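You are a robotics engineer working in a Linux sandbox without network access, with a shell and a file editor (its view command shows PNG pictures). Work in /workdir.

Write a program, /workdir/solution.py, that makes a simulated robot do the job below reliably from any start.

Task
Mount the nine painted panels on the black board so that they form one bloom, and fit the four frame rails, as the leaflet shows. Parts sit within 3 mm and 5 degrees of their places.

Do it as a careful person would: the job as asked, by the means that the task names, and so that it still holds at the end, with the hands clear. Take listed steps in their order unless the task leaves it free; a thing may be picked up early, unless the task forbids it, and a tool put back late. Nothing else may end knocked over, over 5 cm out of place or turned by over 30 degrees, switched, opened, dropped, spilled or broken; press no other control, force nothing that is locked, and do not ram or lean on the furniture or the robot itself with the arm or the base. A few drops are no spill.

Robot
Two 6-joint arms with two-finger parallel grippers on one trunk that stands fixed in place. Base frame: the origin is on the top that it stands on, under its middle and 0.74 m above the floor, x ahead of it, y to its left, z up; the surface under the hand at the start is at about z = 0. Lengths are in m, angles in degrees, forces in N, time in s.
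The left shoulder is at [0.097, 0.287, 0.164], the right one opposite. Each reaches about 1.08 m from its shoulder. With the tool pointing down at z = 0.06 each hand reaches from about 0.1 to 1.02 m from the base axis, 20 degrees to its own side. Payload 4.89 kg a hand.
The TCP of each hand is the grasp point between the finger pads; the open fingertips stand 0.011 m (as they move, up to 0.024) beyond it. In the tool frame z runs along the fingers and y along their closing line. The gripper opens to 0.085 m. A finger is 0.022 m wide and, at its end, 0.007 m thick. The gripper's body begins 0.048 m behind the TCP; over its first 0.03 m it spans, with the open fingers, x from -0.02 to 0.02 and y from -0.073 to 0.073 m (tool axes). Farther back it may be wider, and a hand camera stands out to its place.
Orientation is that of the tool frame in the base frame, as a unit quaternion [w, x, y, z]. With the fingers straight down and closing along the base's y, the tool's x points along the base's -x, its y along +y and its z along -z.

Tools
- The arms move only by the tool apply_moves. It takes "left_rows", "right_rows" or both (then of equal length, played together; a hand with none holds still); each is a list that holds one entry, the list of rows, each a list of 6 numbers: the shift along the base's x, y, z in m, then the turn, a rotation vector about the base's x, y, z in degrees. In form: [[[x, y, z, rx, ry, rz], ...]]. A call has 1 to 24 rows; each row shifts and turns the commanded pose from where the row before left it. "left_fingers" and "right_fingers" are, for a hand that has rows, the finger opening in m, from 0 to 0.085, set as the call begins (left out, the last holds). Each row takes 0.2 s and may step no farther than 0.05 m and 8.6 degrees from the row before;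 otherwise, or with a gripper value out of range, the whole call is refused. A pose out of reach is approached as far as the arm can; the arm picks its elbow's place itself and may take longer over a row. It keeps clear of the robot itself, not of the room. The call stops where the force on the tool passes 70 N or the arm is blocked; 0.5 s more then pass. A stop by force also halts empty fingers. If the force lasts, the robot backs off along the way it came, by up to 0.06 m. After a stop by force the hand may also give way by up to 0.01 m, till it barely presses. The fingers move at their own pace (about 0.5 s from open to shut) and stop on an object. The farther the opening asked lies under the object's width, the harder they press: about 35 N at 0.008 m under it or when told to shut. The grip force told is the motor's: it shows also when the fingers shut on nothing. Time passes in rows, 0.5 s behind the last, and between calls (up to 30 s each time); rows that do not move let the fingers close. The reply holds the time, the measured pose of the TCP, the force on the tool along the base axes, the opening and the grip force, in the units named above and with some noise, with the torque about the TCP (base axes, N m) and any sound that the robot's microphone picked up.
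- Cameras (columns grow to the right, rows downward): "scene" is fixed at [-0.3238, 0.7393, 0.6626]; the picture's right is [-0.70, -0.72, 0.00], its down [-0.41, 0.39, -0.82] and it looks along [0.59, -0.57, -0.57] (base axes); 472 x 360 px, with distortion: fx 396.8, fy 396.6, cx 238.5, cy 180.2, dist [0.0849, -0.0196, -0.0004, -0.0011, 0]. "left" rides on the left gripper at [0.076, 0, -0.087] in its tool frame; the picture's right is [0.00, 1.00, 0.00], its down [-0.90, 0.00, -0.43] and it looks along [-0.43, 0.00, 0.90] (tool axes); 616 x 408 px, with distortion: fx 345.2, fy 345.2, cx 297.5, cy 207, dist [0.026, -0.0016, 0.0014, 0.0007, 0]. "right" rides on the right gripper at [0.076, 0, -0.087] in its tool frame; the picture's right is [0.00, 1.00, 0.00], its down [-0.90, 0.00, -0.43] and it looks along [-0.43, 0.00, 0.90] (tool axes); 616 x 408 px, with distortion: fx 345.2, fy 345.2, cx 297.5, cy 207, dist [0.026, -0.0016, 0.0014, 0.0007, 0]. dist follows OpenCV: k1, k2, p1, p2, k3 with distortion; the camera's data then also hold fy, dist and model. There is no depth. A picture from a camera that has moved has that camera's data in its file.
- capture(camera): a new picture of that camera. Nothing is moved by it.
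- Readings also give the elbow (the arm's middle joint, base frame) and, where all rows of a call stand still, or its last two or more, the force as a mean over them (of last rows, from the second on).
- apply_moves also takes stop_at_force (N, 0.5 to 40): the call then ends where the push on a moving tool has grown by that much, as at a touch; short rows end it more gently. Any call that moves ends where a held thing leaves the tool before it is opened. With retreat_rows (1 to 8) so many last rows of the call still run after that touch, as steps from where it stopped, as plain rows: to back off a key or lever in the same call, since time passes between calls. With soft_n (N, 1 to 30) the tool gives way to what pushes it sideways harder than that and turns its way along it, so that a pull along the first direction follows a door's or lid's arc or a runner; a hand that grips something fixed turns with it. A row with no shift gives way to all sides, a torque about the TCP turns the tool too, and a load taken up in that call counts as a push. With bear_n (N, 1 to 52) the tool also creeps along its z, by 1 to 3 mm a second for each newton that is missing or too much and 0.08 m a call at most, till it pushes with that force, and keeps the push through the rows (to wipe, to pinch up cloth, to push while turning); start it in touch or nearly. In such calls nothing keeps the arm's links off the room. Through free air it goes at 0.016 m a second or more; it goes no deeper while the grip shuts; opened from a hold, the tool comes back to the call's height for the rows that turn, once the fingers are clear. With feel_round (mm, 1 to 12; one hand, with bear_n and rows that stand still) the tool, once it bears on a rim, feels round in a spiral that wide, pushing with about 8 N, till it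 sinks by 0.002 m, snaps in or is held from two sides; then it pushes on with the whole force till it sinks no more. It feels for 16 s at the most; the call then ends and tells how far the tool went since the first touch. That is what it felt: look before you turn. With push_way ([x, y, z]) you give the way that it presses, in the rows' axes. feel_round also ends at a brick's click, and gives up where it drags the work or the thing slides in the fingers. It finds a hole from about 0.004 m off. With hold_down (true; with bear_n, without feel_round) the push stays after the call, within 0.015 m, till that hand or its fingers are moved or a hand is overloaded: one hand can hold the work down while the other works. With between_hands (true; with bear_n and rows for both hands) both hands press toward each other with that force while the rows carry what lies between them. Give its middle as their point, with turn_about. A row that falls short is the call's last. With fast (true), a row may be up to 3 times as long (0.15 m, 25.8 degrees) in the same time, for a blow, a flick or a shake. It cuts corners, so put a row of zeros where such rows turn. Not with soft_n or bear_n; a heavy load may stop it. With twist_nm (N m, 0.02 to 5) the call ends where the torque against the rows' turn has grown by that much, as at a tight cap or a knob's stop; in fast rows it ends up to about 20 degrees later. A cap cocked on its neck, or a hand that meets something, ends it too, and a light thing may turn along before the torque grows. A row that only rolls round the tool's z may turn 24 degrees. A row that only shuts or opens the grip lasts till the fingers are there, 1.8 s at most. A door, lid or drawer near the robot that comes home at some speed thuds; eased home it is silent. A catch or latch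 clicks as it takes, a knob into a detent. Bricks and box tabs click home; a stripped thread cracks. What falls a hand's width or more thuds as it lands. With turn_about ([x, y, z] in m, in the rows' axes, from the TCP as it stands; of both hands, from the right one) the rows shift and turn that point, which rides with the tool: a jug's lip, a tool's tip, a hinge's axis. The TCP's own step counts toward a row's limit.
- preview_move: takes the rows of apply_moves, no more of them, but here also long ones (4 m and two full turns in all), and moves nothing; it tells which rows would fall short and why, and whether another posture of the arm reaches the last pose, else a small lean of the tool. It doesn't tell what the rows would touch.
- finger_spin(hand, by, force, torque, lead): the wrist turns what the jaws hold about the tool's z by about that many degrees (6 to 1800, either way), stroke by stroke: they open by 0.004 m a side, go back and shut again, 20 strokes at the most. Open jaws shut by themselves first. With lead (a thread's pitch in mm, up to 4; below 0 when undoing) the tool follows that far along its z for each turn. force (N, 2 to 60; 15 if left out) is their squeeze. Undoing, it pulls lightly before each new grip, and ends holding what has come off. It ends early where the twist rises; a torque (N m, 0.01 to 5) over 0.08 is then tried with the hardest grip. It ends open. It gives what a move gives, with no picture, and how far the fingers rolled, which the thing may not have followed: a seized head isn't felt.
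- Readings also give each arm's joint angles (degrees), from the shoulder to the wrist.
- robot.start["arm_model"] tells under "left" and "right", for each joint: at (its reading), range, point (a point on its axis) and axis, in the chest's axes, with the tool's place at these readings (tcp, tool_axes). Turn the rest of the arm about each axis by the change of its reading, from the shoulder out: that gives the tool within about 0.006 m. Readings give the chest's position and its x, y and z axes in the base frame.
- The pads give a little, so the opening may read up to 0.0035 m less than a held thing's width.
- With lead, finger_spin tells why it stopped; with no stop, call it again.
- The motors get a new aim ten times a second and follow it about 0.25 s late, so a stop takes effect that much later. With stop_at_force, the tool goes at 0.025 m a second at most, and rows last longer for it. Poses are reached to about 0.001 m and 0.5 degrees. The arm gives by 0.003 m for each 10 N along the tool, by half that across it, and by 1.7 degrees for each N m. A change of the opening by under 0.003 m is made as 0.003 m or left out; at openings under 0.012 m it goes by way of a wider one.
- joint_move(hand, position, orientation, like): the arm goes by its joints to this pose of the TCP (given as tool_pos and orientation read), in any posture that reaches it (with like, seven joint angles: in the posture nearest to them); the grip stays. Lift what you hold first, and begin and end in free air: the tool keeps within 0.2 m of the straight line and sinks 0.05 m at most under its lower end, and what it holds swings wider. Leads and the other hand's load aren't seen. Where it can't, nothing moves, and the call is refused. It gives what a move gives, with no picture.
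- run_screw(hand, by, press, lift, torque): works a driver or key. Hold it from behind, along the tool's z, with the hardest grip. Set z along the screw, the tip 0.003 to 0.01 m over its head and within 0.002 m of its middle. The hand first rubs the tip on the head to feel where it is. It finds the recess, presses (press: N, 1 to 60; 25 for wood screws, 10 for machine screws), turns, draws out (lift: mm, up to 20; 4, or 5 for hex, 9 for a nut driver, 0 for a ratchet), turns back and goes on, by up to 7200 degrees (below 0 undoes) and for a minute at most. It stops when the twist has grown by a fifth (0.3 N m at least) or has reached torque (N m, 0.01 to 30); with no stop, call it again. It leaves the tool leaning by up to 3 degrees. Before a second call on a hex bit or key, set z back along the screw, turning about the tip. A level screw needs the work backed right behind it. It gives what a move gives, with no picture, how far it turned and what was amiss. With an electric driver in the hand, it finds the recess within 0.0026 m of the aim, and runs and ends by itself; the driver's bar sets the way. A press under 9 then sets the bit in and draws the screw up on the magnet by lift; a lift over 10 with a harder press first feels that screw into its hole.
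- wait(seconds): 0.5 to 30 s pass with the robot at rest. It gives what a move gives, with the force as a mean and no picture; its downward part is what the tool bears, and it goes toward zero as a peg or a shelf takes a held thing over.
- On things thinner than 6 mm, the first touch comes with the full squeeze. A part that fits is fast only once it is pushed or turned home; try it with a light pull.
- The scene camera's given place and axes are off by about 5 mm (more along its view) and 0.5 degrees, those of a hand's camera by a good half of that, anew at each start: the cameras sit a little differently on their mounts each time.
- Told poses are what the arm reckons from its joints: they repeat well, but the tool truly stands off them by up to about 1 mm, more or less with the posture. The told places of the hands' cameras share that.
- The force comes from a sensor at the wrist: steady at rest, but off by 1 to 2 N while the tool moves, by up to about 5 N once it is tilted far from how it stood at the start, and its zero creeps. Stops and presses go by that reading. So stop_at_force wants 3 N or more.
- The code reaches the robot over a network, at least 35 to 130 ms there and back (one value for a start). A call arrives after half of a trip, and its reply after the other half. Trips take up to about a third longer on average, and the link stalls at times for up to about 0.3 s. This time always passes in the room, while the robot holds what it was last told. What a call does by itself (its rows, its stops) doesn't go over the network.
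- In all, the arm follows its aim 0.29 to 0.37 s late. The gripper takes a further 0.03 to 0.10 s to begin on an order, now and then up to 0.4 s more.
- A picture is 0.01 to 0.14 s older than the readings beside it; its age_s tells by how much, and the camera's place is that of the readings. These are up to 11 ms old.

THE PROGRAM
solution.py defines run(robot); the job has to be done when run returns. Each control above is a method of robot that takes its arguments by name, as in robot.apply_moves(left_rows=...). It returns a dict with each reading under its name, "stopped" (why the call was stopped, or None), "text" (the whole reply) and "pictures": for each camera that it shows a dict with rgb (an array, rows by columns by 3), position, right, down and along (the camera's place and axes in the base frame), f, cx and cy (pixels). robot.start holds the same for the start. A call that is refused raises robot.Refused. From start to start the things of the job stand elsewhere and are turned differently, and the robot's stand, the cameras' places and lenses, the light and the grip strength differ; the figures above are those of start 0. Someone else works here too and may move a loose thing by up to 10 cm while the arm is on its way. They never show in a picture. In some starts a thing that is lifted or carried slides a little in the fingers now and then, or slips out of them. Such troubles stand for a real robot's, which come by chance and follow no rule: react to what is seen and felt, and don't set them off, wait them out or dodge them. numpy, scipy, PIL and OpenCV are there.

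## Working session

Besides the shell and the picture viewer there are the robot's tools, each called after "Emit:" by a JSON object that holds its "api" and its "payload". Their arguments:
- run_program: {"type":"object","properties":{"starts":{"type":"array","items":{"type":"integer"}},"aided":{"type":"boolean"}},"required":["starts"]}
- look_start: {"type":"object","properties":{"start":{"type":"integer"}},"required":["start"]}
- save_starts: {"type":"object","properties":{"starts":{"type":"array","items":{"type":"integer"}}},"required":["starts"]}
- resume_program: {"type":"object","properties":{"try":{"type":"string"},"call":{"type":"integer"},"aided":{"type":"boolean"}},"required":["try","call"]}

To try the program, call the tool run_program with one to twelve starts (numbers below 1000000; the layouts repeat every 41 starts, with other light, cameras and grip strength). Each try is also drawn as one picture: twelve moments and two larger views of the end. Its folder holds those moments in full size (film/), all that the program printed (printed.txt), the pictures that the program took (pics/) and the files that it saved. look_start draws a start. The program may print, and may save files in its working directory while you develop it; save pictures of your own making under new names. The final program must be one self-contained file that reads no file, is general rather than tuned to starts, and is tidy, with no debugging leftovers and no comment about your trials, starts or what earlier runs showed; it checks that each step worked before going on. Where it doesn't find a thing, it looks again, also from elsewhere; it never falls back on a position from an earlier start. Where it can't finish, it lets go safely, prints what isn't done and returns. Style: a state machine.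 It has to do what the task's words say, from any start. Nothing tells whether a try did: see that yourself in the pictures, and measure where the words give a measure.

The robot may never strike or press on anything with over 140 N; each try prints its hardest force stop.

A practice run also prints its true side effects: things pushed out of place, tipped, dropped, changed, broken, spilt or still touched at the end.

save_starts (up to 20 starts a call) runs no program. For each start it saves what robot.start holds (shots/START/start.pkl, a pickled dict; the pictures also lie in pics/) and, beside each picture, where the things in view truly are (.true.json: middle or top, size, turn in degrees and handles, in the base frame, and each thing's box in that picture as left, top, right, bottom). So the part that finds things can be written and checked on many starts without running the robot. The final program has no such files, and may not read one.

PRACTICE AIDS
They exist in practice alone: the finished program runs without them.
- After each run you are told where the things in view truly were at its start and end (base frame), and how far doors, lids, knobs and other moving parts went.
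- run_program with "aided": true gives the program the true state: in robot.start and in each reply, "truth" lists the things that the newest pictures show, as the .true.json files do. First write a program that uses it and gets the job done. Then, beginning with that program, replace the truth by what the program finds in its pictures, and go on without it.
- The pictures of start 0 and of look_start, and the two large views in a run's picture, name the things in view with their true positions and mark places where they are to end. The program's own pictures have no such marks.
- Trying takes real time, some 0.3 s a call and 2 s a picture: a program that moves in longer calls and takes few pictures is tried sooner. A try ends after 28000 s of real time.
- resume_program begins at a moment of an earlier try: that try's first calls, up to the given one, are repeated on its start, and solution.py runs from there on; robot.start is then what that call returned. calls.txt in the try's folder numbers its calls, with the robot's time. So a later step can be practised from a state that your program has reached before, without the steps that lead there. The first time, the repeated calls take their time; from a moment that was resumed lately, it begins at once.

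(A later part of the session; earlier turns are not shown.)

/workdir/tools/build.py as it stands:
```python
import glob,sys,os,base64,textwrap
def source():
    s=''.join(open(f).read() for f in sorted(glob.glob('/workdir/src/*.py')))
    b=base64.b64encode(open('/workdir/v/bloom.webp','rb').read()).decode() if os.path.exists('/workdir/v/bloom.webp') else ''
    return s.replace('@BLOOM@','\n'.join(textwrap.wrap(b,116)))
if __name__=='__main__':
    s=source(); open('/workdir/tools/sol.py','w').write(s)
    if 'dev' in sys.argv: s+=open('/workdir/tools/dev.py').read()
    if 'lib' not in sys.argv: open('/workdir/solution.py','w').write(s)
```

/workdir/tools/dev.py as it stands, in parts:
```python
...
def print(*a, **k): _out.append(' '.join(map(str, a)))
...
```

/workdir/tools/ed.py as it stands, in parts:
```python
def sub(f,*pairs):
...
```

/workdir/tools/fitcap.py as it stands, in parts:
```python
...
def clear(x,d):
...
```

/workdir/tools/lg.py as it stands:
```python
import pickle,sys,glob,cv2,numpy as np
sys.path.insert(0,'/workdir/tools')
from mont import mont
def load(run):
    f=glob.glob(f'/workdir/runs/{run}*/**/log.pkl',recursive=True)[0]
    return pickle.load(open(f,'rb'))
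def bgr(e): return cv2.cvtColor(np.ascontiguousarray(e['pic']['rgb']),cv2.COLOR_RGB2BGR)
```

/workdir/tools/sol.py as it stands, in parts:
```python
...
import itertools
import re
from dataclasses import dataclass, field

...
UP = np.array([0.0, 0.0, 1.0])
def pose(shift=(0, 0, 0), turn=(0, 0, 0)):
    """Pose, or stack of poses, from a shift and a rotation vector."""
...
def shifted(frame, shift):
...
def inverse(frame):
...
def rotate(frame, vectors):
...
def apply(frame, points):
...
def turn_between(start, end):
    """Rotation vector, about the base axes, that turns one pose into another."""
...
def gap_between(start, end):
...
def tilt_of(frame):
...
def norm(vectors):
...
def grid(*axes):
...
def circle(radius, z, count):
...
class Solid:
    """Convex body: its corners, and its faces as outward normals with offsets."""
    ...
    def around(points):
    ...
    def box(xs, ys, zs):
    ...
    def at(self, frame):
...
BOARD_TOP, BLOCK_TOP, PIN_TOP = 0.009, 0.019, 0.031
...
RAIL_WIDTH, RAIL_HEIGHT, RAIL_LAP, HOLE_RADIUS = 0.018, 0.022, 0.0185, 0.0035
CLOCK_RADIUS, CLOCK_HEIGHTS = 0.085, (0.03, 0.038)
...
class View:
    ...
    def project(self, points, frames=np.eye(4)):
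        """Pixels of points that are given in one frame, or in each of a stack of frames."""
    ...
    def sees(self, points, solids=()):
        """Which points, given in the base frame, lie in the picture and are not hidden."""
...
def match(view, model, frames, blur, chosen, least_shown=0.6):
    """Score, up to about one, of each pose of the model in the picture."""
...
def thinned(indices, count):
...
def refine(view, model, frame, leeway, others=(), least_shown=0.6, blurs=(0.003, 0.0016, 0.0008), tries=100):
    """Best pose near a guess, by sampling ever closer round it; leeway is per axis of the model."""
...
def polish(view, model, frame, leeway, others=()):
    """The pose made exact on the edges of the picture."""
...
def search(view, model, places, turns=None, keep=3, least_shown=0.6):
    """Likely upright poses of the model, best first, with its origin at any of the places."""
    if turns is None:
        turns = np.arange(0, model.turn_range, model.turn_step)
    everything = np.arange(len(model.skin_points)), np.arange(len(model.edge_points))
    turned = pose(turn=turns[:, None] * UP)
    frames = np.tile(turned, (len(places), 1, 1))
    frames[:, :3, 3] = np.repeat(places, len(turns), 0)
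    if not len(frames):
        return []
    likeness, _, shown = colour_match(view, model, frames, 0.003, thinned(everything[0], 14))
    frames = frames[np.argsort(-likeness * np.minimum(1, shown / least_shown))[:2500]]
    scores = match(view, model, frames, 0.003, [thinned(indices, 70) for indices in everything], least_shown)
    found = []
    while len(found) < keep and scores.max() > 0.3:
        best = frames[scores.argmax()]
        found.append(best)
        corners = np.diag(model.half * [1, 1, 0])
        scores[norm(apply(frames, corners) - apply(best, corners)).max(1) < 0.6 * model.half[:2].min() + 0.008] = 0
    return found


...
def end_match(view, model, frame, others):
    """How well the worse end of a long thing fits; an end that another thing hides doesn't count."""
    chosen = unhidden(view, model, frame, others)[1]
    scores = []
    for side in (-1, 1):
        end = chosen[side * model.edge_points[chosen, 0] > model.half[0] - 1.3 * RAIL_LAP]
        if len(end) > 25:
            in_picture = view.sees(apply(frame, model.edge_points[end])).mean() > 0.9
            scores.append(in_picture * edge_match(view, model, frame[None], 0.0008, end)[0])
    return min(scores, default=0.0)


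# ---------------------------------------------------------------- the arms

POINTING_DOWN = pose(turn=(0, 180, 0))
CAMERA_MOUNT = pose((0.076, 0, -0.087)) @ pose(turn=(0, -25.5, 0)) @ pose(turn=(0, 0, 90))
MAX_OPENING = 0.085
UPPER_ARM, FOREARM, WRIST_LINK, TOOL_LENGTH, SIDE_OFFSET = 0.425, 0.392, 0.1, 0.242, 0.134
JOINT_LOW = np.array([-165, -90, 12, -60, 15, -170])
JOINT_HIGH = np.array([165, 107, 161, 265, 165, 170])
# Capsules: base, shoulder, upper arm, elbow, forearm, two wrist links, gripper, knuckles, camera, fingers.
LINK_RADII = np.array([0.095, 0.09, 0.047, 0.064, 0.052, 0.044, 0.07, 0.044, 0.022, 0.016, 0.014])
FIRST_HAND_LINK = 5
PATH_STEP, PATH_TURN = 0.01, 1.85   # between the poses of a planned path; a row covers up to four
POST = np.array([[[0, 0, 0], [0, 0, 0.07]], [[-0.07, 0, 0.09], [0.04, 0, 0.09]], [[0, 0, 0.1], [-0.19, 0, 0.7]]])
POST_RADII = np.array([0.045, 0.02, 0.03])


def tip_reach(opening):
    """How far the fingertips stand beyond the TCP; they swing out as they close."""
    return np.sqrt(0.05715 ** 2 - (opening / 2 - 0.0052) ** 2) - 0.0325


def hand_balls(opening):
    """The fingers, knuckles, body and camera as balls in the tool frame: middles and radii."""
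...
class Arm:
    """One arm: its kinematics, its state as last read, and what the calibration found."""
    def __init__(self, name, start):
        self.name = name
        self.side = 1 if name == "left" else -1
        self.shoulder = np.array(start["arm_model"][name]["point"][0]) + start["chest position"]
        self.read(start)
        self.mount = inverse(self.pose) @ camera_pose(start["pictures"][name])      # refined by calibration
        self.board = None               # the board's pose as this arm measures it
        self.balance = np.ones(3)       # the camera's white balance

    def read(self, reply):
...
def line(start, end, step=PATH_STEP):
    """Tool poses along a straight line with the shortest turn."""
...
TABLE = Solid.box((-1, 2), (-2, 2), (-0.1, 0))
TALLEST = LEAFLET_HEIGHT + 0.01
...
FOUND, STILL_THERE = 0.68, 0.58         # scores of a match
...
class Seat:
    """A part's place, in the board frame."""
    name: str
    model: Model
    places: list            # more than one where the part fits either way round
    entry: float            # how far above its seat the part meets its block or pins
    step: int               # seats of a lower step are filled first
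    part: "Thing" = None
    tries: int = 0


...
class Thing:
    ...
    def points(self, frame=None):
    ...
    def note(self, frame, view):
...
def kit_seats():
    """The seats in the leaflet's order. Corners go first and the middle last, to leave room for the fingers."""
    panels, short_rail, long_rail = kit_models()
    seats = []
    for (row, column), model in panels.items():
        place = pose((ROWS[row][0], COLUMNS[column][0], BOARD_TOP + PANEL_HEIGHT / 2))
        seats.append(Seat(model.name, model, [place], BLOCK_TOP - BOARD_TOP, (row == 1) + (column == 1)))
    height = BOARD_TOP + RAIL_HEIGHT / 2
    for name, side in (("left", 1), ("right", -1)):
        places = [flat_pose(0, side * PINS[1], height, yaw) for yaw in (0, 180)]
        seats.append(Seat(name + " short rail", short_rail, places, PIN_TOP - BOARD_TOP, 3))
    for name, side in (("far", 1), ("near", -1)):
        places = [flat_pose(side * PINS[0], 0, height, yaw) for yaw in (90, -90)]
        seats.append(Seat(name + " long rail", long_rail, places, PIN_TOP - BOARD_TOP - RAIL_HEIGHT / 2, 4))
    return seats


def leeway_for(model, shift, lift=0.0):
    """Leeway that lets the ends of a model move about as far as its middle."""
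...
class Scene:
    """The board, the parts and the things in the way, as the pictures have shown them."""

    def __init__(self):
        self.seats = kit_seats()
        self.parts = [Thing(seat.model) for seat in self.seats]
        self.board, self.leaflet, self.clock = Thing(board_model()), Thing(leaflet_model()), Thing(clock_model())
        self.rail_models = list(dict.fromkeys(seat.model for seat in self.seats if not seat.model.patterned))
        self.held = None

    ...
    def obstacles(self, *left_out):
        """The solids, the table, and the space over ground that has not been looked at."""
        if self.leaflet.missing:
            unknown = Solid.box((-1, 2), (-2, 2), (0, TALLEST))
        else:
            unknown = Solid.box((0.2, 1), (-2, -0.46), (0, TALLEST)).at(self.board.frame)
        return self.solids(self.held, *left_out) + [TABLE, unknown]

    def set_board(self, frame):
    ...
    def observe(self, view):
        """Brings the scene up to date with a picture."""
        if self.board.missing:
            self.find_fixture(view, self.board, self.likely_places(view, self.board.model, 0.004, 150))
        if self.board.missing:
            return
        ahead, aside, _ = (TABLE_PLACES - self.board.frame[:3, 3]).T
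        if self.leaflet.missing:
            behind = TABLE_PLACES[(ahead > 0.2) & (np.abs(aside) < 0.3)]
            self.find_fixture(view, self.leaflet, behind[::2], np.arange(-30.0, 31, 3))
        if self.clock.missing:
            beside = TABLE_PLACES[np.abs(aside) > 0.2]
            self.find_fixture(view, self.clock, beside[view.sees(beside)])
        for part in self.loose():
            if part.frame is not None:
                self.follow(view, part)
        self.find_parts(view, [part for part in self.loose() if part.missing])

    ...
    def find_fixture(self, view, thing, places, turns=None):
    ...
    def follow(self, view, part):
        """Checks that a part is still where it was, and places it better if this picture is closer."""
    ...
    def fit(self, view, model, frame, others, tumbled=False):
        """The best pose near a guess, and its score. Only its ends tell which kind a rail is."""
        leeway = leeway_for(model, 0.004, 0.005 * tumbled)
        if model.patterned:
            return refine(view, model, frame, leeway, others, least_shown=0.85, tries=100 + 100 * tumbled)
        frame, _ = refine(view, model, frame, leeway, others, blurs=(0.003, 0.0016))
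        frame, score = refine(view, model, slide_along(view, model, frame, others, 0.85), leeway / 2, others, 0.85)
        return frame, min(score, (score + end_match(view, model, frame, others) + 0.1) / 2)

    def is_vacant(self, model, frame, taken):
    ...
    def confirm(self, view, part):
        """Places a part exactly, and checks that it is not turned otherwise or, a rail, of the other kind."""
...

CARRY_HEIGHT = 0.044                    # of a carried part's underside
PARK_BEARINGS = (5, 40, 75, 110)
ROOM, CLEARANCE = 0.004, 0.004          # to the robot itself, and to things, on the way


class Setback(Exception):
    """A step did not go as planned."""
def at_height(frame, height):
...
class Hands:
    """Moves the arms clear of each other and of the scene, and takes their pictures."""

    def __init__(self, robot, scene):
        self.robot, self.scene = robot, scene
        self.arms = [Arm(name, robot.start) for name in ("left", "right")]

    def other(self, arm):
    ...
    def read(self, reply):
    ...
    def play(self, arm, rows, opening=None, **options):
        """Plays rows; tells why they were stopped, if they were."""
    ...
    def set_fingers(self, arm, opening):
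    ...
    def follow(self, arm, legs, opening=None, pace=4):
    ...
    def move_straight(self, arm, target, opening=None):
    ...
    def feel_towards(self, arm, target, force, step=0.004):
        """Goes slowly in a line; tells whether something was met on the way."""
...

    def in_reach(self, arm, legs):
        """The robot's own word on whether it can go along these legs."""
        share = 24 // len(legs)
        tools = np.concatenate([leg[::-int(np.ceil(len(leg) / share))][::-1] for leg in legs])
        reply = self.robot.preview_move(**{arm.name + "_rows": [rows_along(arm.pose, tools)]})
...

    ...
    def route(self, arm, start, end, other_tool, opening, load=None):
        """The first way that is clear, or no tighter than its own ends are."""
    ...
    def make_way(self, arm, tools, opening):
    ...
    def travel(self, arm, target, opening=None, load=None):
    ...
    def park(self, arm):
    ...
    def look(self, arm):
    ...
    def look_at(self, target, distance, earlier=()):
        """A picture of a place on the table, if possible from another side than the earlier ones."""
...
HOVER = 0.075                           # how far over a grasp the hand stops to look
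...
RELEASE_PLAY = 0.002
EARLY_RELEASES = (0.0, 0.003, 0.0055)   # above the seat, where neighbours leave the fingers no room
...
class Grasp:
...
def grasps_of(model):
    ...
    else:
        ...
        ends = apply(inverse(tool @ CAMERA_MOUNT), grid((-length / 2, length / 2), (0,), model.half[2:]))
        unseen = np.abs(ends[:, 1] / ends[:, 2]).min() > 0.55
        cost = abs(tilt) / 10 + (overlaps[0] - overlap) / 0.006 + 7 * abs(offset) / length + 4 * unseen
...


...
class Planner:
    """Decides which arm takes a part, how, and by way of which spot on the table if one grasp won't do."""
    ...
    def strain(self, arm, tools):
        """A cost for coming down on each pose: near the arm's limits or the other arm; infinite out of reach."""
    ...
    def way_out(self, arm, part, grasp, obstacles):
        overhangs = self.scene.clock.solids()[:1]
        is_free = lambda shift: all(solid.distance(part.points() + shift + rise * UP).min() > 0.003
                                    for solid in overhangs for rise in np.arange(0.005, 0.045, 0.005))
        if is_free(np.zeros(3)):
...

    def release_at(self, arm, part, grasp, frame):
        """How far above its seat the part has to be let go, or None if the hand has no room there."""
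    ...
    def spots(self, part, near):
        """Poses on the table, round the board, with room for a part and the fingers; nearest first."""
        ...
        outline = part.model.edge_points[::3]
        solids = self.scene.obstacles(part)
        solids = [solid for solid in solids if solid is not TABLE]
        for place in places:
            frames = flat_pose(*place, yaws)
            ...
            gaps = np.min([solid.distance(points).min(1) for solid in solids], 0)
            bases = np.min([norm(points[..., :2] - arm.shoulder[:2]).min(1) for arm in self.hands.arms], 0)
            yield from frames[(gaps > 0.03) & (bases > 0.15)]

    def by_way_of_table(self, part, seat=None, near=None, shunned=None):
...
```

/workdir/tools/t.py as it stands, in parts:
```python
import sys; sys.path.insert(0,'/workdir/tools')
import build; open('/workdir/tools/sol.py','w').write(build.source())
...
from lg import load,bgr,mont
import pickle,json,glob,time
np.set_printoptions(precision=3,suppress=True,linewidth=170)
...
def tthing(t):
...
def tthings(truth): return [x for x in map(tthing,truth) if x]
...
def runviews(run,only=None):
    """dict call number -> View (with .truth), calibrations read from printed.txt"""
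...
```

View /workdir/v/a.png

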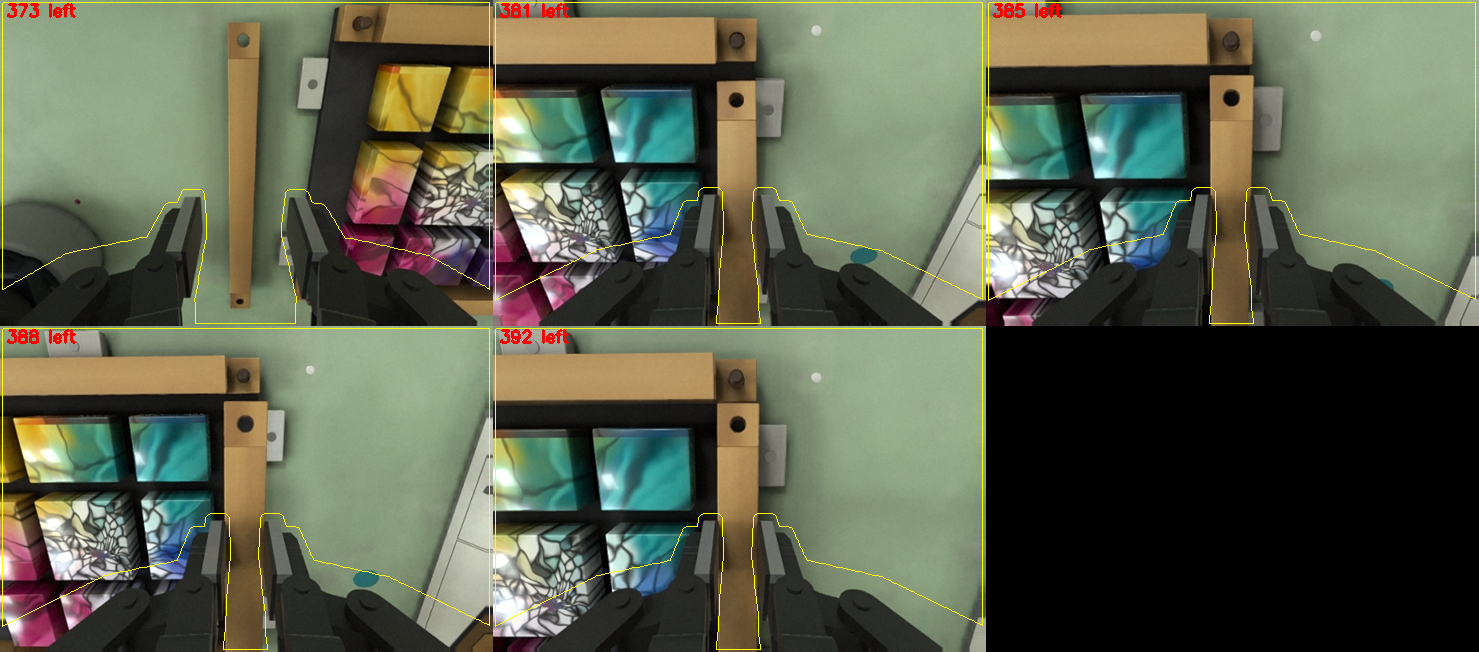

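```bash
cd /workdir
cat > /tmp/e.py <<'E'
import sys; sys.path.insert(0,'/workdir/tools')
from ed import *
sub('a_', 'import re\nfrom dataclasses import dataclass, field', 'from dataclasses import dataclass')
sub('tools/t.py','import pickle,json,glob,time','import pickle,json,glob,time,re')
sub('c_', '''    found = []
    while len(found) < keep and scores.max() > 0.3:
        best = frames[scores.argmax()]
        found.append(best)
        corners = np.diag(model.half * [1, 1, 0])
        scores[norm(apply(frames, corners) - apply(best, corners)).max(1) < 0.6 * model.half[:2].min() + 0.008] = 0
    return found
''', '''    return best_apart(model, frames, scores, keep, 0.6 * model.half[:2].min() + 0.008)


def best_apart(model, frames, scores, keep, apart):
    """So many of the best poses, no two of them alike."""
    corners, found = np.diag(model.half * [1, 1, 0]), []
    while len(found) < keep and scores.max() > 0.3:
        found.append(frames[scores.argmax()])
        scores = np.where(norm(apply(frames, corners) - apply(found[-1], corners)).max(1) < apart, 0, scores)
    return found
''',
'''    return min(scores, default=0.0)
''','''    return min(scores, default=0.0)


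def with_ends(view, model, frame, score, others):
    """The score of a fit; that of a rail counts only as far as its ends bear it out."""
    return score if model.patterned else min(score, (score + end_match(view, model, frame, others) + 0.1) / 2)


def find_in_hand(view, model, first, last):
    """A held part's pose in the tool frame, and its score. It may have slid and swung between the pads."""
    closing = np.abs(first[1, :3]).round()
    leeway = lambda slide, swing: np.r_[np.where(closing, 0.001, slide), np.where(closing, swing, 0.5)]
    ahead, down, swing = grid(np.arange(-0.027, 0.028, 0.003), np.arange(-0.006, 0.016, 0.003), range(-40, 41, 4)).T
    pads = np.array([0, 0, tip_reach(view.opening) - 0.008])
    frames = view.tool @ pose(np.c_[ahead, 0 * ahead, down] + pads, np.outer(swing, (0, 1, 0))) @ pose(-pads) @ first
    chosen = [thinned(np.arange(len(points)), 140) for points in (model.skin_points, model.edge_points)]
    guesses = best_apart(model, frames, match(view, model, frames, 0.002, chosen, 0.35), 4, 0.008)
    fit = lambda frame, room: refine(view, model, frame, room, least_shown=0.35, blurs=(0.0016, 0.0008, 0.0005))
    frame, score = fit(view.tool @ last, leeway(0.001, 1))
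    moved, moved_score = max((fit(guess, leeway(0.003, 3)) for guess in [frame] + guesses), key=lambda each: each[1])
    if moved_score > score + 0.025:
        frame, score = moved, moved_score
    return inverse(view.tool) @ polish(view, model, frame, leeway(0.001, 1)), score
''')
sub('d_', '''POST_RADII = np.array([0.045, 0.02, 0.03])
''','''POST_RADII = np.array([0.045, 0.02, 0.03])
POST_SOLID = Solid.box((-0.11, 0.08), (-0.055, 0.055), (0.03, 0.12))
BASE_SOLID = Solid.around(np.vstack([circle(0.109, z, 16) for z in (0.03, 0.2)]))       # what the first joint sweeps
''',
'''        self.read(start)
''','''        self.base = BASE_SOLID.at(pose(self.shoulder * [1, 1, 0]))
        self.read(start)
''')
sub('e_','''    step: int               # seats of a lower step are filled first
''','''    step: int               # of the leaflet
    rank: int = 0           # within a step, seats of a lower rank are best filled first
    outward: tuple = (0, 0, 0)      # the side on which the part has more room to go in
''',
'BLOCK_TOP - BOARD_TOP, (row == 1) + (column == 1)))','BLOCK_TOP - BOARD_TOP, 1, (row == 1) + (column == 1)))',
'PIN_TOP - BOARD_TOP, 3))','PIN_TOP - BOARD_TOP, 2))',
'''        seats.append(Seat(name + " long rail", long_rail, places, PIN_TOP - BOARD_TOP - RAIL_HEIGHT / 2, 4))''',
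'''        seats.append(Seat(name + " long rail", long_rail, places, RAIL_HEIGHT / 2, 3, outward=(side, 0, 0)))''',
'''    def __init__(self):
        self.seats = kit_seats()
''','''    def __init__(self, arms):
        self.bases = [arm.base for arm in arms] + [POST_SOLID]
        self.seats = kit_seats()
''',
'''        """The solids, the table, and the space over ground that has not been looked at."""''',
'''        """The solids, the table, the robot's bases, and the space over ground that has not been looked at."""''',
'+ [TABLE, unknown]','+ self.bases + [TABLE, unknown]',
'''            self.find_fixture(view, self.clock, beside[view.sees(beside)])''',
'''            in_picture = np.abs(view.project(beside) - view.lens[:2, 2]) < view.lens[:2, 2]
            self.find_fixture(view, self.clock, beside[in_picture.all(1)])''',
'''        return frame, min(score, (score + end_match(view, model, frame, others) + 0.1) / 2)
''','''        return frame, with_ends(view, model, frame, score, others)

    def fit_in_seat(self, view, part, seat_frame):
        """The pose and score of a part that ought to be in its seat; another pose has to fit clearly better."""
        model, others = part.model, self.solids(part)
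        frame, score = refine(view, model, seat_frame, leeway_for(model, 0.001, 0.0004), others)
        score = with_ends(view, model, frame, score, others)
        loose, loose_score = self.fit(view, model, seat_frame, others, tumbled=True)
        if loose_score > score + 0.03:
            return polish(view, model, loose, leeway_for(model, 0.002, 0.002), others), loose_score
        return polish(view, model, frame, leeway_for(model, 0.001, 0.0005), others), score
''')
sub('f_','CARRY_HEIGHT = 0.044                    # of a carried part\'s underside\n','',
'''    def __init__(self, robot, scene):
        self.robot, self.scene = robot, scene
        self.arms = [Arm(name, robot.start) for name in ("left", "right")]
''','''    def __init__(self, robot, arms, scene):
        self.robot, self.arms, self.scene = robot, arms, scene
''',
'''ROOM, CLEARANCE = 0.004, 0.004          # to the robot itself, and to things, on the way
''','''ROOM, CLEARANCE = 0.004, 0.004          # to the robot itself, and to things, on the way
WIGGLE = 0.001 * np.array([(2, 0), (-2, 0), (2, 1), (-2, 1), (2, -1), (-2, -1), (0, 2), (0, 0)])
''',
'''    def in_reach(self''','''    def wiggle(self, arm, frame, sink):
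        """Sweeps the hand along and across a part, leaning on it a little, to let it find its way in."""
        stops = np.vstack([np.zeros(3), rotate(frame, np.c_[WIGGLE, np.zeros(len(WIGGLE))]) - sink * UP])
        self.play(arm, np.repeat(np.pad(np.diff(stops, axis=0), ((0, 0), (0, 3))) / 3, 3, 0).tolist())

    def in_reach(self''')
sub('g_','min() > 0.55','min() > 0.44',
'''        overhangs = self.scene.clock.solids()[:1]
''','''        overhangs = self.scene.clock.solids()[:1] + self.scene.bases
''','np.arange(0.005, 0.045, 0.005))','np.arange(0.005, HOVER, 0.007))',
'''        solids = self.scene.obstacles(part)
        solids = [solid for solid in solids if solid is not TABLE]
''','''        solids = [solid for solid in self.scene.obstacles(part) if solid is not TABLE]
''',
'''            bases = np.min([norm(points[..., :2] - arm.shoulder[:2]).min(1) for arm in self.hands.arms], 0)
            yield from frames[(gaps > 0.03) & (bases > 0.15)]
''','''            yield from frames[gaps > 0.03]

    def spot_for(self, arm, part, grasp):
        """A free spot, near the hand, on which it can set down the part that it holds; or None."""
        frames = np.array(list(itertools.islice(self.spots(part, arm.pose[:3, 3]), 600))).reshape(-1, 4, 4)
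        if len(frames):
            shift, turn = gap_between(arm.pose, frames @ grasp.tool)
            costs = self.strain(arm, frames @ grasp.tool) + shift / 0.1 + turn / 60
            for index in np.argsort(costs)[:min(30, np.isfinite(costs).sum())]:
                if self.release_at(arm, part, grasp, frames[index]) == 0:
                    return frames[index]
        return None

    def press_for(self, model, frame):
        """The arm, and the tool pose at which its shut fingertips touch the top of a part; or None."""
        tools = pose(turn=np.outer(np.repeat(range(0, 360, 45), 5), UP)) @ np.tile(
            pose(turn=np.outer(range(0, 41, 10), (0, 1, 0))), (8, 1, 1)) @ POINTING_DOWN
        leans = np.sqrt(np.maximum(0, 1 - tools[:, 2, 2] ** 2))
        tips = frame[:3, 3] + (model.half[2] + 0.011 * leans)[:, None] * UP
        tools = shifted(tools, tips - tip_reach(0) * tools[:, :3, 2])
        costs = np.array([self.strain(arm, tools) + 6 * leans + gap_between(arm.pose, tools)[1] / 90
                          + norm(tips - arm.pose[:3, 3]) / 0.2 + (np.inf if arm.board is None else 0)
                          for arm in self.hands.arms])
        side, index = np.unravel_index(costs.argmin(), costs.shape)
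        return (self.hands.arms[side], tools[index]) if np.isfinite(costs.min()) else None
''')
E
python3 /tmp/e.py
cat > src/h_job.py <<'E'


# ---------------------------------------------------------------- the state machine

SQUEEZE = 0.011                         # the fingers are told to shut this far under a part's width
TRIES_PER_SEAT, MISSES_PER_GRASP, PRESSES_PER_TRY, MOST_SETBACKS = 8, 3, 2, 40
SEATED_BESIDE, SEATED_ABOVE = 0.0025, 0.0022


def seat_error(model, frame, seat_frames):
    """How far a part's corners are, at the most, beside and above those of its seat."""
    corners = grid(*np.c_[-model.half, model.half])
    errors = [apply(frame, corners) - apply(seat_frame, corners) for seat_frame in seat_frames]
    error = min(errors, key=lambda error: norm(error).max())
    return norm(error[:, :2]).max(), error[:, 2].max()


class Job:
    """Each state is a method that does one step, checks it, and returns the next state."""

    def __init__(self, robot):
        arms = [Arm(name, robot.start) for name in ("left", "right")]
        self.robot = robot
        self.scene = Scene(arms)
        self.hands = Hands(robot, arms, self.scene)
        self.planner = Planner(self.hands, self.scene)
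        self.seat = self.part = self.transfer = None
        self.first_grip = self.grip = None      # the held part's pose in the tool frame: as taken, and now
        self.aim = None                         # the tool pose that has the held part at its goal
        self.watcher = None                     # the arm that stands over the seat, if any
        self.misses = self.presses = self.setbacks = 0

    def run(self):
        state = self.rise
        while state is not None:
            try:
                state = state()
            except (Setback, self.robot.Refused) as trouble:
                print(f"{state.__name__}: {trouble}")
                self.setbacks += 1
                given_up = state == self.finish or self.setbacks > MOST_SETBACKS + 3
                state = None if given_up else self.let_go if state in (self.lift, self.recover) else self.recover
        undone = [seat.name for seat in self.scene.seats if seat.part is None]
        print("Not done: " + ", ".join(undone) if undone else "All panels and rails are seated.")

    # Finding things

    def rise(self):
        for arm in self.hands.arms:
            self.hands.move_straight(arm, at_height(arm.pose, max(arm.pose[2, 3], TALLEST + 0.05)), MAX_OPENING)
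        return self.find_board

    def find_board(self):
        """Looks along the table for the board, and for the leaflet that stands behind it."""
        scene, views = self.scene, []
        for x, y in ((0.3, 0.2), (0.3, -0.05), (0.3, 0.45), (0.3, 0.7), (0.3, -0.3)) * 2:
            if scene.board.missing:
                views += self.observe(np.array([x, y, 0]), 0.45, views)
        if scene.board.missing:
            print("The board is nowhere to be seen.")
            return self.finish
        for side in (0, 0.12, -0.12) * 2:
            if scene.leaflet.missing:
                views += self.observe(scene.board.frame[:3, 3] + [0.18, side, 0], 0.47, views)
        if scene.leaflet.missing:
            print("The leaflet is nowhere to be seen, so the hands can't come down safely.")
            return self.finish
        return self.calibrate

    def calibrate(self):
        for arm in self.hands.arms[::-1]:
            if arm.board is None:
                for view in self.hands.calibrate(arm):
                    self.scene.observe(view)
        return self.survey

    def survey(self):
        """Looks round the board till all parts are found, and past the rails for the clock face."""
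        middle, views = self.scene.board.frame[:3, 3], []
        for offset in ((0, -0.3), (0, 0.3), (-0.2, 0.12), (0.17, 0.28), (-0.17, 0.38), (-0.16, -0.2), (0.13, -0.25)):
            if (offset[1] > 0) in [part.model.patterned for part in self.scene.loose() if part.missing]:
                views += self.observe(middle + (*offset, 0), 0.36, views)
        for aside in (-0.4, -0.45, -0.35):
            if self.scene.clock.missing:
                views += self.observe(middle + (0, aside, 0), 0.36, views)
        return self.choose

    def observe(self, target, distance, earlier):
        view = self.hands.look_at(target, distance, earlier)
        if view is None:
            return []
        self.scene.observe(view)
        return [view]

    def seek(self):
        """Looks for a missing part: round where it was, then all round the board."""
        middle, views = self.scene.board.frame[:3, 3], []
        places = middle + grid((-0.19, 0, 0.17), (-0.32, -0.12, 0.08, 0.26, 0.42), (0,))
        if self.part.frame is None:
            places = places[np.argsort(places[:, 1] * (-1 if self.part.model.patterned else 1))]
        else:
            last = self.part.frame[:3, 3] * [1, 1, 0]
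            places = np.vstack([last, last, last + circle(0.08, 0, 4), places[np.argsort(norm(places - last))]])
        for place in places:
            views += self.observe(place, 0.27, views)
            if not self.part.missing:
                return self.choose
        self.seat.tries += TRIES_PER_SEAT // 2
        raise Setback(f"{self.part.model.name} is nowhere to be seen")

    # Taking a part

    def seat_frames(self, seat):
        return [self.scene.board.frame @ place for place in seat.places]

    def choose(self):
        """Takes the next empty seat in the leaflet's order, and a part for it; one that has tumbled goes first."""
        empty = [seat for seat in self.scene.seats if seat.part is None]
        if not empty:
            return self.inspect
        due = [seat for seat in empty if seat.step == empty[0].step and seat.tries < TRIES_PER_SEAT]
        if not due or self.setbacks > MOST_SETBACKS:
            return self.finish

        def urgency(pair):
            seat, part = pair
            distance = 9 if part.frame is None else norm(part.frame[:3, 3] - self.seat_frames(seat)[0][:3, 3])
            return seat.tries // 3, not part.tumbled, seat.rank, distance

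        pairs = [(seat, part) for seat in due for part in self.scene.loose() if part.model is seat.model]
        self.seat, self.part = min(pairs, key=urgency)
        if self.part.missing:
            return self.seek
        self.seat.tries += 1
        beside, _ = seat_error(self.part.model, self.part.frame, self.seat_frames(self.seat))
        return self.verify if beside < 0.004 and self.presses < PRESSES_PER_TRY else self.plan

    def plan(self):
        self.transfer = self.planner.plan(self.part, self.seat)
        if self.transfer is None:
            self.part.missing = True
            self.seat.tries += 2
            raise Setback(f"no way to take {self.part.model.name} to its seat")
        return self.approach

    def approach(self):
        """Brings the hand over the part and looks whether it is still there."""
        hands, transfer = self.hands, self.transfer
        arm, part = transfer.arm, transfer.part
        if arm.board is not None:
            self.scene.set_board(arm.board)
        planned = part.frame
        hovers = self.planner.hovers(transfer)
        hands.make_way(arm, hovers, transfer.opening)
        start, legs = arm.pose, []
        for hover in hovers:
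            tool = shifted(hover, -HOVER * UP)
            legs += hands.route(arm, start, hover, hands.other(arm).pose, transfer.opening) or [hover[None]]
            if not hands.in_reach(arm, legs + [tool[None]]):
                self.planner.refused.append((arm, tool))
                return self.plan
            start = hover
        hands.travel(arm, hovers[0], transfer.opening)
        view = hands.look(arm)
        self.scene.observe(view)
        if not part.missing:
            self.scene.confirm(view, part)
        if part.missing:
            return self.choose
        shift, turn = gap_between(planned, part.frame)
        pick = self.planner.pick(arm, part, transfer.grasp)
        if shift > 0.02 or turn > 12 or pick is None:
            return self.choose
        transfer.opening, transfer.way_out = pick
        return self.grasp

    def grasp(self):
        hands, transfer = self.hands, self.transfer
        arm, part = transfer.arm, transfer.part
        tool = part.frame @ transfer.grasp.tool
        above, near = shifted(tool, 0.045 * UP), shifted(tool, 0.026 * UP)
        hands.follow(arm, [line(arm.pose, above), line(above, near)], transfer.opening)
        if hands.feel_towards(arm, tool, 7, 0.006):
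            raise Setback(f"the fingers met something on the way down to {part.model.name}")
        hands.set_fingers(arm, transfer.grasp.width - SQUEEZE)
        if not self.holds():
            raise Setback(f"the fingers did not close on {part.model.name}")
        self.scene.held, self.misses, self.presses = part, 0, 0
        self.first_grip = self.grip = inverse(arm.pose) @ part.frame
        return self.lift

    def holds(self):
        return -0.0055 < self.transfer.arm.opening - self.transfer.grasp.width < 0.003

    def check_hold(self):
        if not self.holds():
            raise Setback(f"{self.transfer.part.model.name} has left the fingers")

    def load(self):
        return apply(self.grip, self.transfer.part.model.edge_points)

    def raised(self, tool):
        """The tool pose straight above this one at which the held part is carried; a long one may droop."""
        height = CLOCK_HEIGHTS[1] + 0.008 + 0.17 * self.transfer.part.model.half[0]
        return shifted(tool, (height - apply(tool, self.load())[:, 2].min()) * UP)

    def lift(self):
        arm, way_out = self.transfer.arm, self.transfer.way_out
        if norm(way_out) > 0:
            self.hands.move_straight(arm, shifted(arm.pose, 0.0025 * UP))
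            if self.hands.feel_towards(arm, shifted(arm.pose, way_out), 8):
                raise Setback("the part met something on its way out")
        self.hands.move_straight(arm, self.raised(arm.pose))
        self.check_hold()
        return self.carry

    # Setting it in

    def goal_frame(self):
        transfer = self.transfer
        return transfer.goal if transfer.seat is None else self.scene.board.frame @ transfer.goal

    def held_grasp(self):
        return Grasp(inverse(self.grip), self.transfer.grasp.width, 0)

    def carry(self):
        self.hands.travel(self.transfer.arm, self.raised(self.goal_frame() @ inverse(self.grip)), load=self.load())
        self.check_hold()
        return self.align

    def measure_grip(self):
        """Looks where the part now sits in the fingers; tells whether it has moved much."""
        part, before = self.transfer.part, self.grip
        view = self.hands.look(self.transfer.arm)
        self.check_hold()
        grip, score = find_in_hand(view, part.model, self.first_grip, self.grip)
        if score < 0.4:
            raise Setback(f"what the hand holds doesn't look like {part.model.name}")
        self.grip = grip
        shift, turn = gap_between(before, grip)
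        return shift > 0.004 or turn > 5

    def align(self):
        """Measures the part in the hand and brings it just over its goal."""
        hands, transfer = self.hands, self.transfer
        arm, seat = transfer.arm, transfer.seat
        has_moved = self.measure_grip()
        release = self.planner.release_at(arm, transfer.part, self.held_grasp(), self.goal_frame())
        self.aim = self.goal_frame() @ inverse(self.grip)
        if has_moved:
            self.misses += 1
            hands.move_straight(arm, self.raised(arm.pose))
        if seat is not None:
            self.aim = shifted(self.aim, rotate(self.scene.board.frame, 0.0006 * np.array(seat.outward)))
        if np.isinf(self.planner.strain(arm, self.aim[None])[0]) and gap_between(self.first_grip, self.grip)[1] > 2:
            raise Setback(f"{transfer.part.model.name} has swung too far in the fingers")
        hands.move_straight(arm, self.raised(self.aim))
        if has_moved and self.misses <= MISSES_PER_GRASP:
            return self.align
        transfer.release = EARLY_RELEASES[-1] if release is None else release
        hands.move_straight(arm, shifted(self.aim, (0.015 if transfer.part.model.patterned else 0.027) * UP))
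        return self.insert

    def insert(self):
        """Lowers the part by feel; where it catches, it is wiggled. One end of a rail can catch unfelt."""
        hands, transfer = self.hands, self.transfer
        arm, low = transfer.arm, shifted(self.aim, (transfer.release or -0.0015) * UP)
        for _ in range(3):
            hands.feel_towards(arm, low, 12, 0.003)
            self.check_hold()
            if transfer.seat is None:
                return self.release
            caught = arm.pose[2, 3] - self.aim[2, 3] > transfer.release + 0.002
            if caught or not transfer.part.model.patterned:
                hands.wiggle(arm, self.goal_frame(), 0.0015 * caught)
            if not caught:
                break
        return self.check_entry

    def check_entry(self):
        """Looks whether the part is far enough in to be let go."""
        arm, part, seat = self.transfer.arm, self.transfer.part, self.transfer.seat
        self.measure_grip()
        frame = arm.pose @ self.grip
        beside, above = seat_error(part.model, frame, [self.goal_frame()])
        if beside < 0.003 and above < seat.entry + 0.0015 and (frame - self.goal_frame())[2, 3] < seat.entry - 0.003:
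            return self.release
        self.misses += 1
        if self.misses > MISSES_PER_GRASP:
            raise Setback(f"{part.model.name} won't go in")
        self.hands.move_straight(arm, self.raised(arm.pose))
        return self.align

    def release(self):
        hands, transfer = self.hands, self.transfer
        arm, part = transfer.arm, transfer.part
        hands.set_fingers(arm, transfer.grasp.width + 2 * RELEASE_PLAY + 0.0005)
        part.frame, part.tumbled, part.detail, self.scene.held = self.goal_frame(), False, 0, None
        hands.move_straight(arm, shifted(arm.pose, 0.03 * UP))
        hands.move_straight(arm, shifted(arm.pose, (HOVER - 0.03) * UP), MAX_OPENING)
        if transfer.seat is None:
            return self.choose
        self.watcher = arm
        return self.verify

    def sits(self, view, part, seat):
        """Whether the picture shows the part in its seat. If it shows it elsewhere, that is noted."""
        frames = self.seat_frames(seat)
        nearest = min(frames, key=lambda frame: gap_between(frame, part.frame)[1])
        frame, score = self.scene.fit_in_seat(view, part, nearest)
        beside, above = seat_error(part.model, frame, frames)
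        if score > FOUND:
            part.note(frame, view)
        return score > STILL_THERE and beside < SEATED_BESIDE and above < SEATED_ABOVE

    def verify(self):
        """Looks whether the part sits in its seat, and again from elsewhere if it seems not to."""
        part, seat, views = self.part, self.seat, []
        part.missing = True
        for _ in range(3):
            if self.watcher is None:
                view = self.hands.look_at(self.seat_frames(seat)[0][:3, 3], 0.17 + part.model.half[0], views)
            else:
                view, self.watcher = self.hands.look(self.watcher), None
            if view is None:
                break
            views.append(view)
            if self.sits(view, part, seat):
                seat.part, part.tumbled, part.missing, self.presses = part, False, False, 0
                self.scene.observe(view)
                return self.choose
            if not part.missing and len(views) > 1:
                break
        print(f"{part.model.name} doesn't sit in its seat")
        part.tumbled = True
        self.presses += 1
        beside, above = seat_error(part.model, part.frame, self.seat_frames(seat))
        on_seat = not part.missing and beside < 0.004 and above < seat.entry + 0.003
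        return self.press if on_seat and self.presses <= PRESSES_PER_TRY else self.choose

    def press(self):
        """Works a part that stands proud of its seat down with the shut fingertips."""
        hands, seat_frame = self.hands, self.seat_frames(self.seat)[0]
        choice = self.planner.press_for(self.part.model, seat_frame)
        if choice is None:
            return self.choose
        arm, tool = choice
        hands.travel(arm, shifted(tool, 0.05 * UP), 0.0)
        hands.move_straight(arm, shifted(tool, (self.seat.entry + 0.005) * UP))
        for _ in range(2):
            hands.feel_towards(arm, shifted(tool, -0.003 * UP), 6, 0.003)
            hands.wiggle(arm, seat_frame, 0.0025)
        hands.feel_towards(arm, shifted(tool, -0.005 * UP), 14, 0.003)
        hands.move_straight(arm, shifted(tool, HOVER * UP))
        return self.verify

    def inspect(self):
        """Looks over the finished work; a part that is no longer in its seat is taken up again."""
        doubtful, views = list(self.scene.seats), []
        for _ in range(3):
            target = np.mean([self.seat_frames(seat)[0][:3, 3] for seat in doubtful], 0)
            view = self.hands.look_at(target, 0.3, views)
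            if view is None:
                break
            views.append(view)
            doubtful = [seat for seat in doubtful if not self.sits(view, seat.part, seat)]
            if not doubtful:
                break
        for seat in doubtful if views else []:
            self.seat, self.part, seat.part = seat, seat.part, None
            seat.tries += 1
            return self.verify if seat.tries < TRIES_PER_SEAT else self.finish
        return self.finish

    # After a setback

    def recover(self):
        """Takes a part that is still held to a free spot on the table."""
        transfer = self.transfer
        if self.scene.held is None or transfer.seat is None or not self.holds():
            return self.let_go
        self.hands.move_straight(transfer.arm, self.raised(transfer.arm.pose))
        spot = self.planner.spot_for(transfer.arm, transfer.part, self.held_grasp())
        if spot is not None:
            transfer.goal, transfer.seat = spot, None
            return self.carry
        spot = self.planner.spot_for(transfer.arm, transfer.part, transfer.grasp)
        if spot is not None:
            self.hands.travel(transfer.arm, self.raised(spot @ transfer.grasp.tool), load=self.load())
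        return self.let_go

    def let_go(self):
        """Lowers what is held till it rests, opens the fingers, and gets the hands clear."""
        hands, part = self.hands, self.scene.held
        if part is not None:
            arm = self.transfer.arm
            if self.holds():
                fingertips = apply(arm.pose, hand_balls(arm.opening)[0])[:, 2].min()
                hands.feel_towards(arm, shifted(arm.pose, (0.006 - fingertips) * UP), 12, 0.003)
            part.frame, part.tumbled, self.scene.held = arm.pose @ self.grip, True, None
        if self.transfer is not None:
            arm = self.transfer.arm
            self.transfer.part.missing = self.transfer.part in self.scene.loose()
            if arm.opening < self.transfer.grasp.width + 2 * RELEASE_PLAY:
                hands.set_fingers(arm, self.transfer.grasp.width + 2 * RELEASE_PLAY + 0.0005)
        for arm in hands.arms:
            if arm.pose[2, 3] < HOVER + 0.02:
                hands.move_straight(arm, at_height(arm.pose, HOVER + 0.03))
        self.transfer = self.watcher = None
        return self.find_board if self.scene.leaflet.missing else self.choose

    def finish(self):
        for arm in self.hands.arms:
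            if arm.pose[2, 3] < 0.2:
                self.hands.park(arm)
        return None


def run(robot):
    Job(robot).run()
E
cat > /tmp/c.py <<'E'
import sys; sys.path.insert(0,'/workdir/tools')
from t import *
# in-hand fits on logged pictures: first grip from the truth at the closing call
for run in sys.argv[1:]:
    d=glob.glob(f'/workdir/runs/{run}*')[0]; st,log=pickle.load(open(d+'/log.pkl','rb')); V=runviews(run)
    first=None; held=False; lastv=None
    for i,(name,kw,e) in enumerate(log,1):
        if name=='apply_moves':
            for h in('left','right'):
                if h+'_fingers' in kw and not np.any(kw[h+'_rows']):
                    held=e[h+'_grasp_force']>10
                    if held:
                        a=Arm(h,st); a.read(e); m,f=min([x for x in tthings(lastv.truth) if x[0].name[:5] in('panel','short','long ')],key=lambda x:x[0].solids[0].at(x[1]).distance(a.pose[:3,3]+0.02*a.pose[:3,2]))
                        first=last=inverse(a.pose)@f
        if name=='capture':
            v=lastv=V[i]
            if held and v.opening<0.08 and log[i-2][2][v.arm.name+'_grasp_force']>10:
                t0=time.time(); g,sc=find_in_hand(v,m,first,last); F=v.tool@g
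                T=[t for t in v.truth if tthing(t) and tthing(t)[0] is m]
                t=min(T,key=lambda t:norm(t['centre']-F[:3,3])) if T else None
                er=(F[:3,3]-t['centre'])*1000 if t else np.zeros(3)
                sl=gap_between(first,g)
                if sl[0]>0.002 or sl[1]>2 or norm(er)>2 or sc<0.7: print(run[4:],i,m.name,f'{sc:.2f} slid',((g-first)[:3,3]*1000).round(1),f'{turn_between(first,g)[1]:.1f} err',er.round(1),f"tilt {tilt_of(F):.1f}/{t and t['tilt']} {time.time()-t0:.1f}s")
                last=g
E
python3 /tmp/c.py 012_start15 012_start4
```

```text
start15 76 panel 1 0.60 slid [-0.7 -0.2  1.6] -0.3 err [-0.3  0.6 -1.7] tilt 0.2/0 0.4s
start15 80 panel 1 0.61 slid [-0.5 -0.3  1.2] -0.6 err [ 0.1  0.2 -1. ] tilt 0.5/0 0.4s
start15 115 panel 3 0.65 slid [ 2.7 -1.3 16.6] 27.1 err [  5.8  -1.2 -16. ] tilt 26.8/0 0.4s
start15 119 panel 3 0.61 slid [ 0.9 -1.6 17.1] 26.9 err [  7.4  -2.  -15.9] tilt 26.9/0 0.4s
start15 122 panel 3 0.64 slid [ 0.4 -1.6 18.4] 26.7 err [  9.   -1.5 -16.3] tilt 26.9/0 0.4s
start15 126 panel 3 0.58 slid [ 0.6 -1.6 18.1] 26.1 err [ 14.6  -2.1 -10.3] tilt 1.8/27 0.4s
start15 129 panel 3 0.63 slid [ 0.3 -1.6 18.3] 26.4 err [ 15.3  -2.2 -10.5] tilt 1.3/27 0.4s
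start15 133 panel 3 0.59 slid [-0.1 -1.7 18.7] 26.6 err [ 15.8  -1.8 -10. ] tilt 0.4/27 0.4s
start15 136 panel 3 0.63 slid [-0.3 -1.7 19. ] 26.6 err [ 16.2  -2.1 -10.5] tilt 0.2/27 0.4s
start15 140 panel 3 0.59 slid [ 1.4 -1.4 17.9] 26.2 err [ 14.3  -1.5 -11.3] tilt 1.0/26 0.4s
start15 159 panel 3 0.64 slid [ 0.5 -0.4  0.8] 18.4 err [-0.1 -0.1 -1. ] tilt 0.3/1 0.4s
start15 163 panel 3 0.65 slid [ 0.1 -0.8  1.5] 16.2 err [ 0.7 -0.7 -1.1] tilt 2.4/1 0.4s
start15 180 panel 7 0.69 slid [-0.   0.1  1.1] 1.1 err [ 0.2  0.2 -1.4] tilt 1.3/0 0.4s
start15 202 panel 9 0.69 slid [ 1.3 -0.3  0.6] -15.1 err [-0.6 -2.  -0.7] tilt 15.1/0 0.4s
start15 206 panel 9 0.70 slid [ 1.3 -0.6  0.5] -15.2 err [-0.1 -1.3 -0. ] tilt 14.4/1 0.4s
start15 224 panel 6 0.69 slid [-0.6 -0.1  6.1] 0.9 err [-0.4  0.2 -0.6] tilt 1.0/0 0.4s
start15 228 panel 6 0.73 slid [-0.7 -0.1  6.5] -0.9 err [-0.3 -0.2 -1.6] tilt 1.7/1 0.4s
start15 248 panel 2 0.69 slid [ 0.3 -0.2  0.8] 0.8 err [-0.2  0.3 -0.5] tilt 1.1/0 0.4s
start15 295 panel 8 0.81 slid [-0.   0.4  3.5] 2.0 err [ 0.1  0.3 -0.3] tilt 1.9/1 0.4s
start15 299 panel 8 0.84 slid [-0.2  0.4  4.1] 1.0 err [ 0.  -0.4 -0.6] tilt 1.1/1 0.4s
start15 317 panel 5 0.79 slid [-0.5 -0.   6.9] 0.8 err [-0.1  0.3 -0.7] tilt 1.0/1 0.4s
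start15 321 panel 5 0.80 slid [-0.4 -0.1  7.1] -0.2 err [-0.6 -0.  -0.7] tilt 0.6/0 0.5s
start15 381 long rail 0.76 slid [-18.1   0.3 -11.2] -26.3 err [-0.2 -0.6 -2.7] tilt 26.1/27 0.4s
start15 385 long rail 0.80 slid [-20.4   0.4   4.3] -10.4 err [ 0.5 -0.2 -7.7] tilt 3.5/7 0.4s
start15 388 long rail 0.79 slid [-20.4  -0.8   4.6] -9.7 err [-0.4  0.4 -8.8] tilt 3.2/8 0.4s
start15 392 long rail 0.77 slid [-21.4  -0.7   6.1] -11.5 err [ -0.5   1.4 -16. ] tilt 1.3/7 0.4s
start15 411 long rail 0.80 slid [17.7  1.   1.9] 8.0 err [ -0.5 -17.7  -1.3] tilt 1.4/1 0.3s
start15 415 long rail 0.77 slid [17.1  0.6  0.1] 12.1 err [  0.3 -16.6   2.1] tilt 4.4/7 0.3s
start15 418 long rail 0.78 slid [16.8  0.8 -0. ] 13.5 err [  0.  -15.9   2.3] tilt 5.6/7 0.3s
start15 422 long rail 0.79 slid [17.5  0.8  0.4] 15.2 err [  0.6 -17.1   1.5] tilt 7.0/7 0.3s
start15 425 long rail 0.78 slid [18.2  0.9  0.6] 15.7 err [  0.  -17.6   1.5] tilt 7.6/7 0.3s
start15 448 long rail 0.76 slid [-0.2 -0.3 -1.6] 4.1 err [ 0.2 -0.1  1.3] tilt 2.9/0 0.4s
start15 452 long rail 0.79 slid [-0.3 -0.3 -1.7] 5.2 err [-0.6 -0.2  1.3] tilt 1.7/2 0.3s
start4 80 panel 7 0.72 slid [-0.9  1.6  0.9] -0.6 err [ 0.9  0.1 -1.2] tilt 2.0/1 0.4s
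start4 97 panel 1 0.67 slid [-1.  -0.3  1.2] 0.9 err [ 1.3  0.4 -0.9] tilt 1.0/0 0.4s
start4 101 panel 1 0.64 slid [-0.9 -0.4  0.9] 0.5 err [ 1.1  0.5 -0.6] tilt 0.5/1 0.4s
start4 118 panel 9 0.66 slid [-0.9  0.8  0.9] -0.2 err [ 0.8  0.5 -1.5] tilt 0.6/0 0.5s
start4 122 panel 9 0.68 slid [-0.8  0.8  0.6] -0.5 err [ 0.1  0.7 -1.1] tilt 0.5/1 0.5s
start4 140 panel 3 0.67 slid [-0.5  1.   0.7] -0.1 err [-0.1  0.1 -1.5] tilt 0.7/1 0.4s
start4 277 short rail 0.84 slid [  2.   -1.1 -17.5] -10.9 err [-1.4 -1.3 17. ] tilt 11.1/0 0.3s
start4 303 short rail 0.84 slid [11.7  0.3 17.4] -3.1 err [20.8  0.4 -2.4] tilt 3.4/0 0.3s
start4 307 short rail 0.84 slid [10.5  0.6 18.8] -3.1 err [21.  -0.3 -0.2] tilt 1.4/1 0.3s
start4 310 short rail 0.84 slid [10.1  0.6 19.2] -3.2 err [20.9 -0.4 -1. ] tilt 2.0/1 0.3s
start4 314 short rail 0.86 slid [ 9.7  0.4 27.1] -11.2 err [27.3  0.4 -1.8] tilt 6.8/0 0.3s
start4 359 long rail 0.79 slid [ 0.2 -0.  -0.3] -2.2 err [ 0.8  0.2 -1.3] tilt 1.5/1 0.3s
start4 363 long rail 0.79 slid [ 0.3 -0.  -0.8] -3.4 err [ 0.2 -0.2 -0.8] tilt 2.1/2 0.3s
start4 366 long rail 0.78 slid [ 0.3 -0.1 -1.5] -3.9 err [ 0.1  0.2 -0. ] tilt 1.7/1 0.3s
start4 370 long rail 0.79 slid [ 0.2 -0.  -1.8] -4.1 err [ 0.6 -0.2 -0.3] tilt 0.1/1 0.3s
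start4 389 long rail 0.68 slid [0.3 0.3 0.3] -0.9 err [-0.2 -0.4 -0.5] tilt 1.0/0 0.3s
start4 393 long rail 0.70 slid [0.3 0.  0.3] -0.8 err [-0.3 -0.6 -0.4] tilt 0.1/1 0.3s
```

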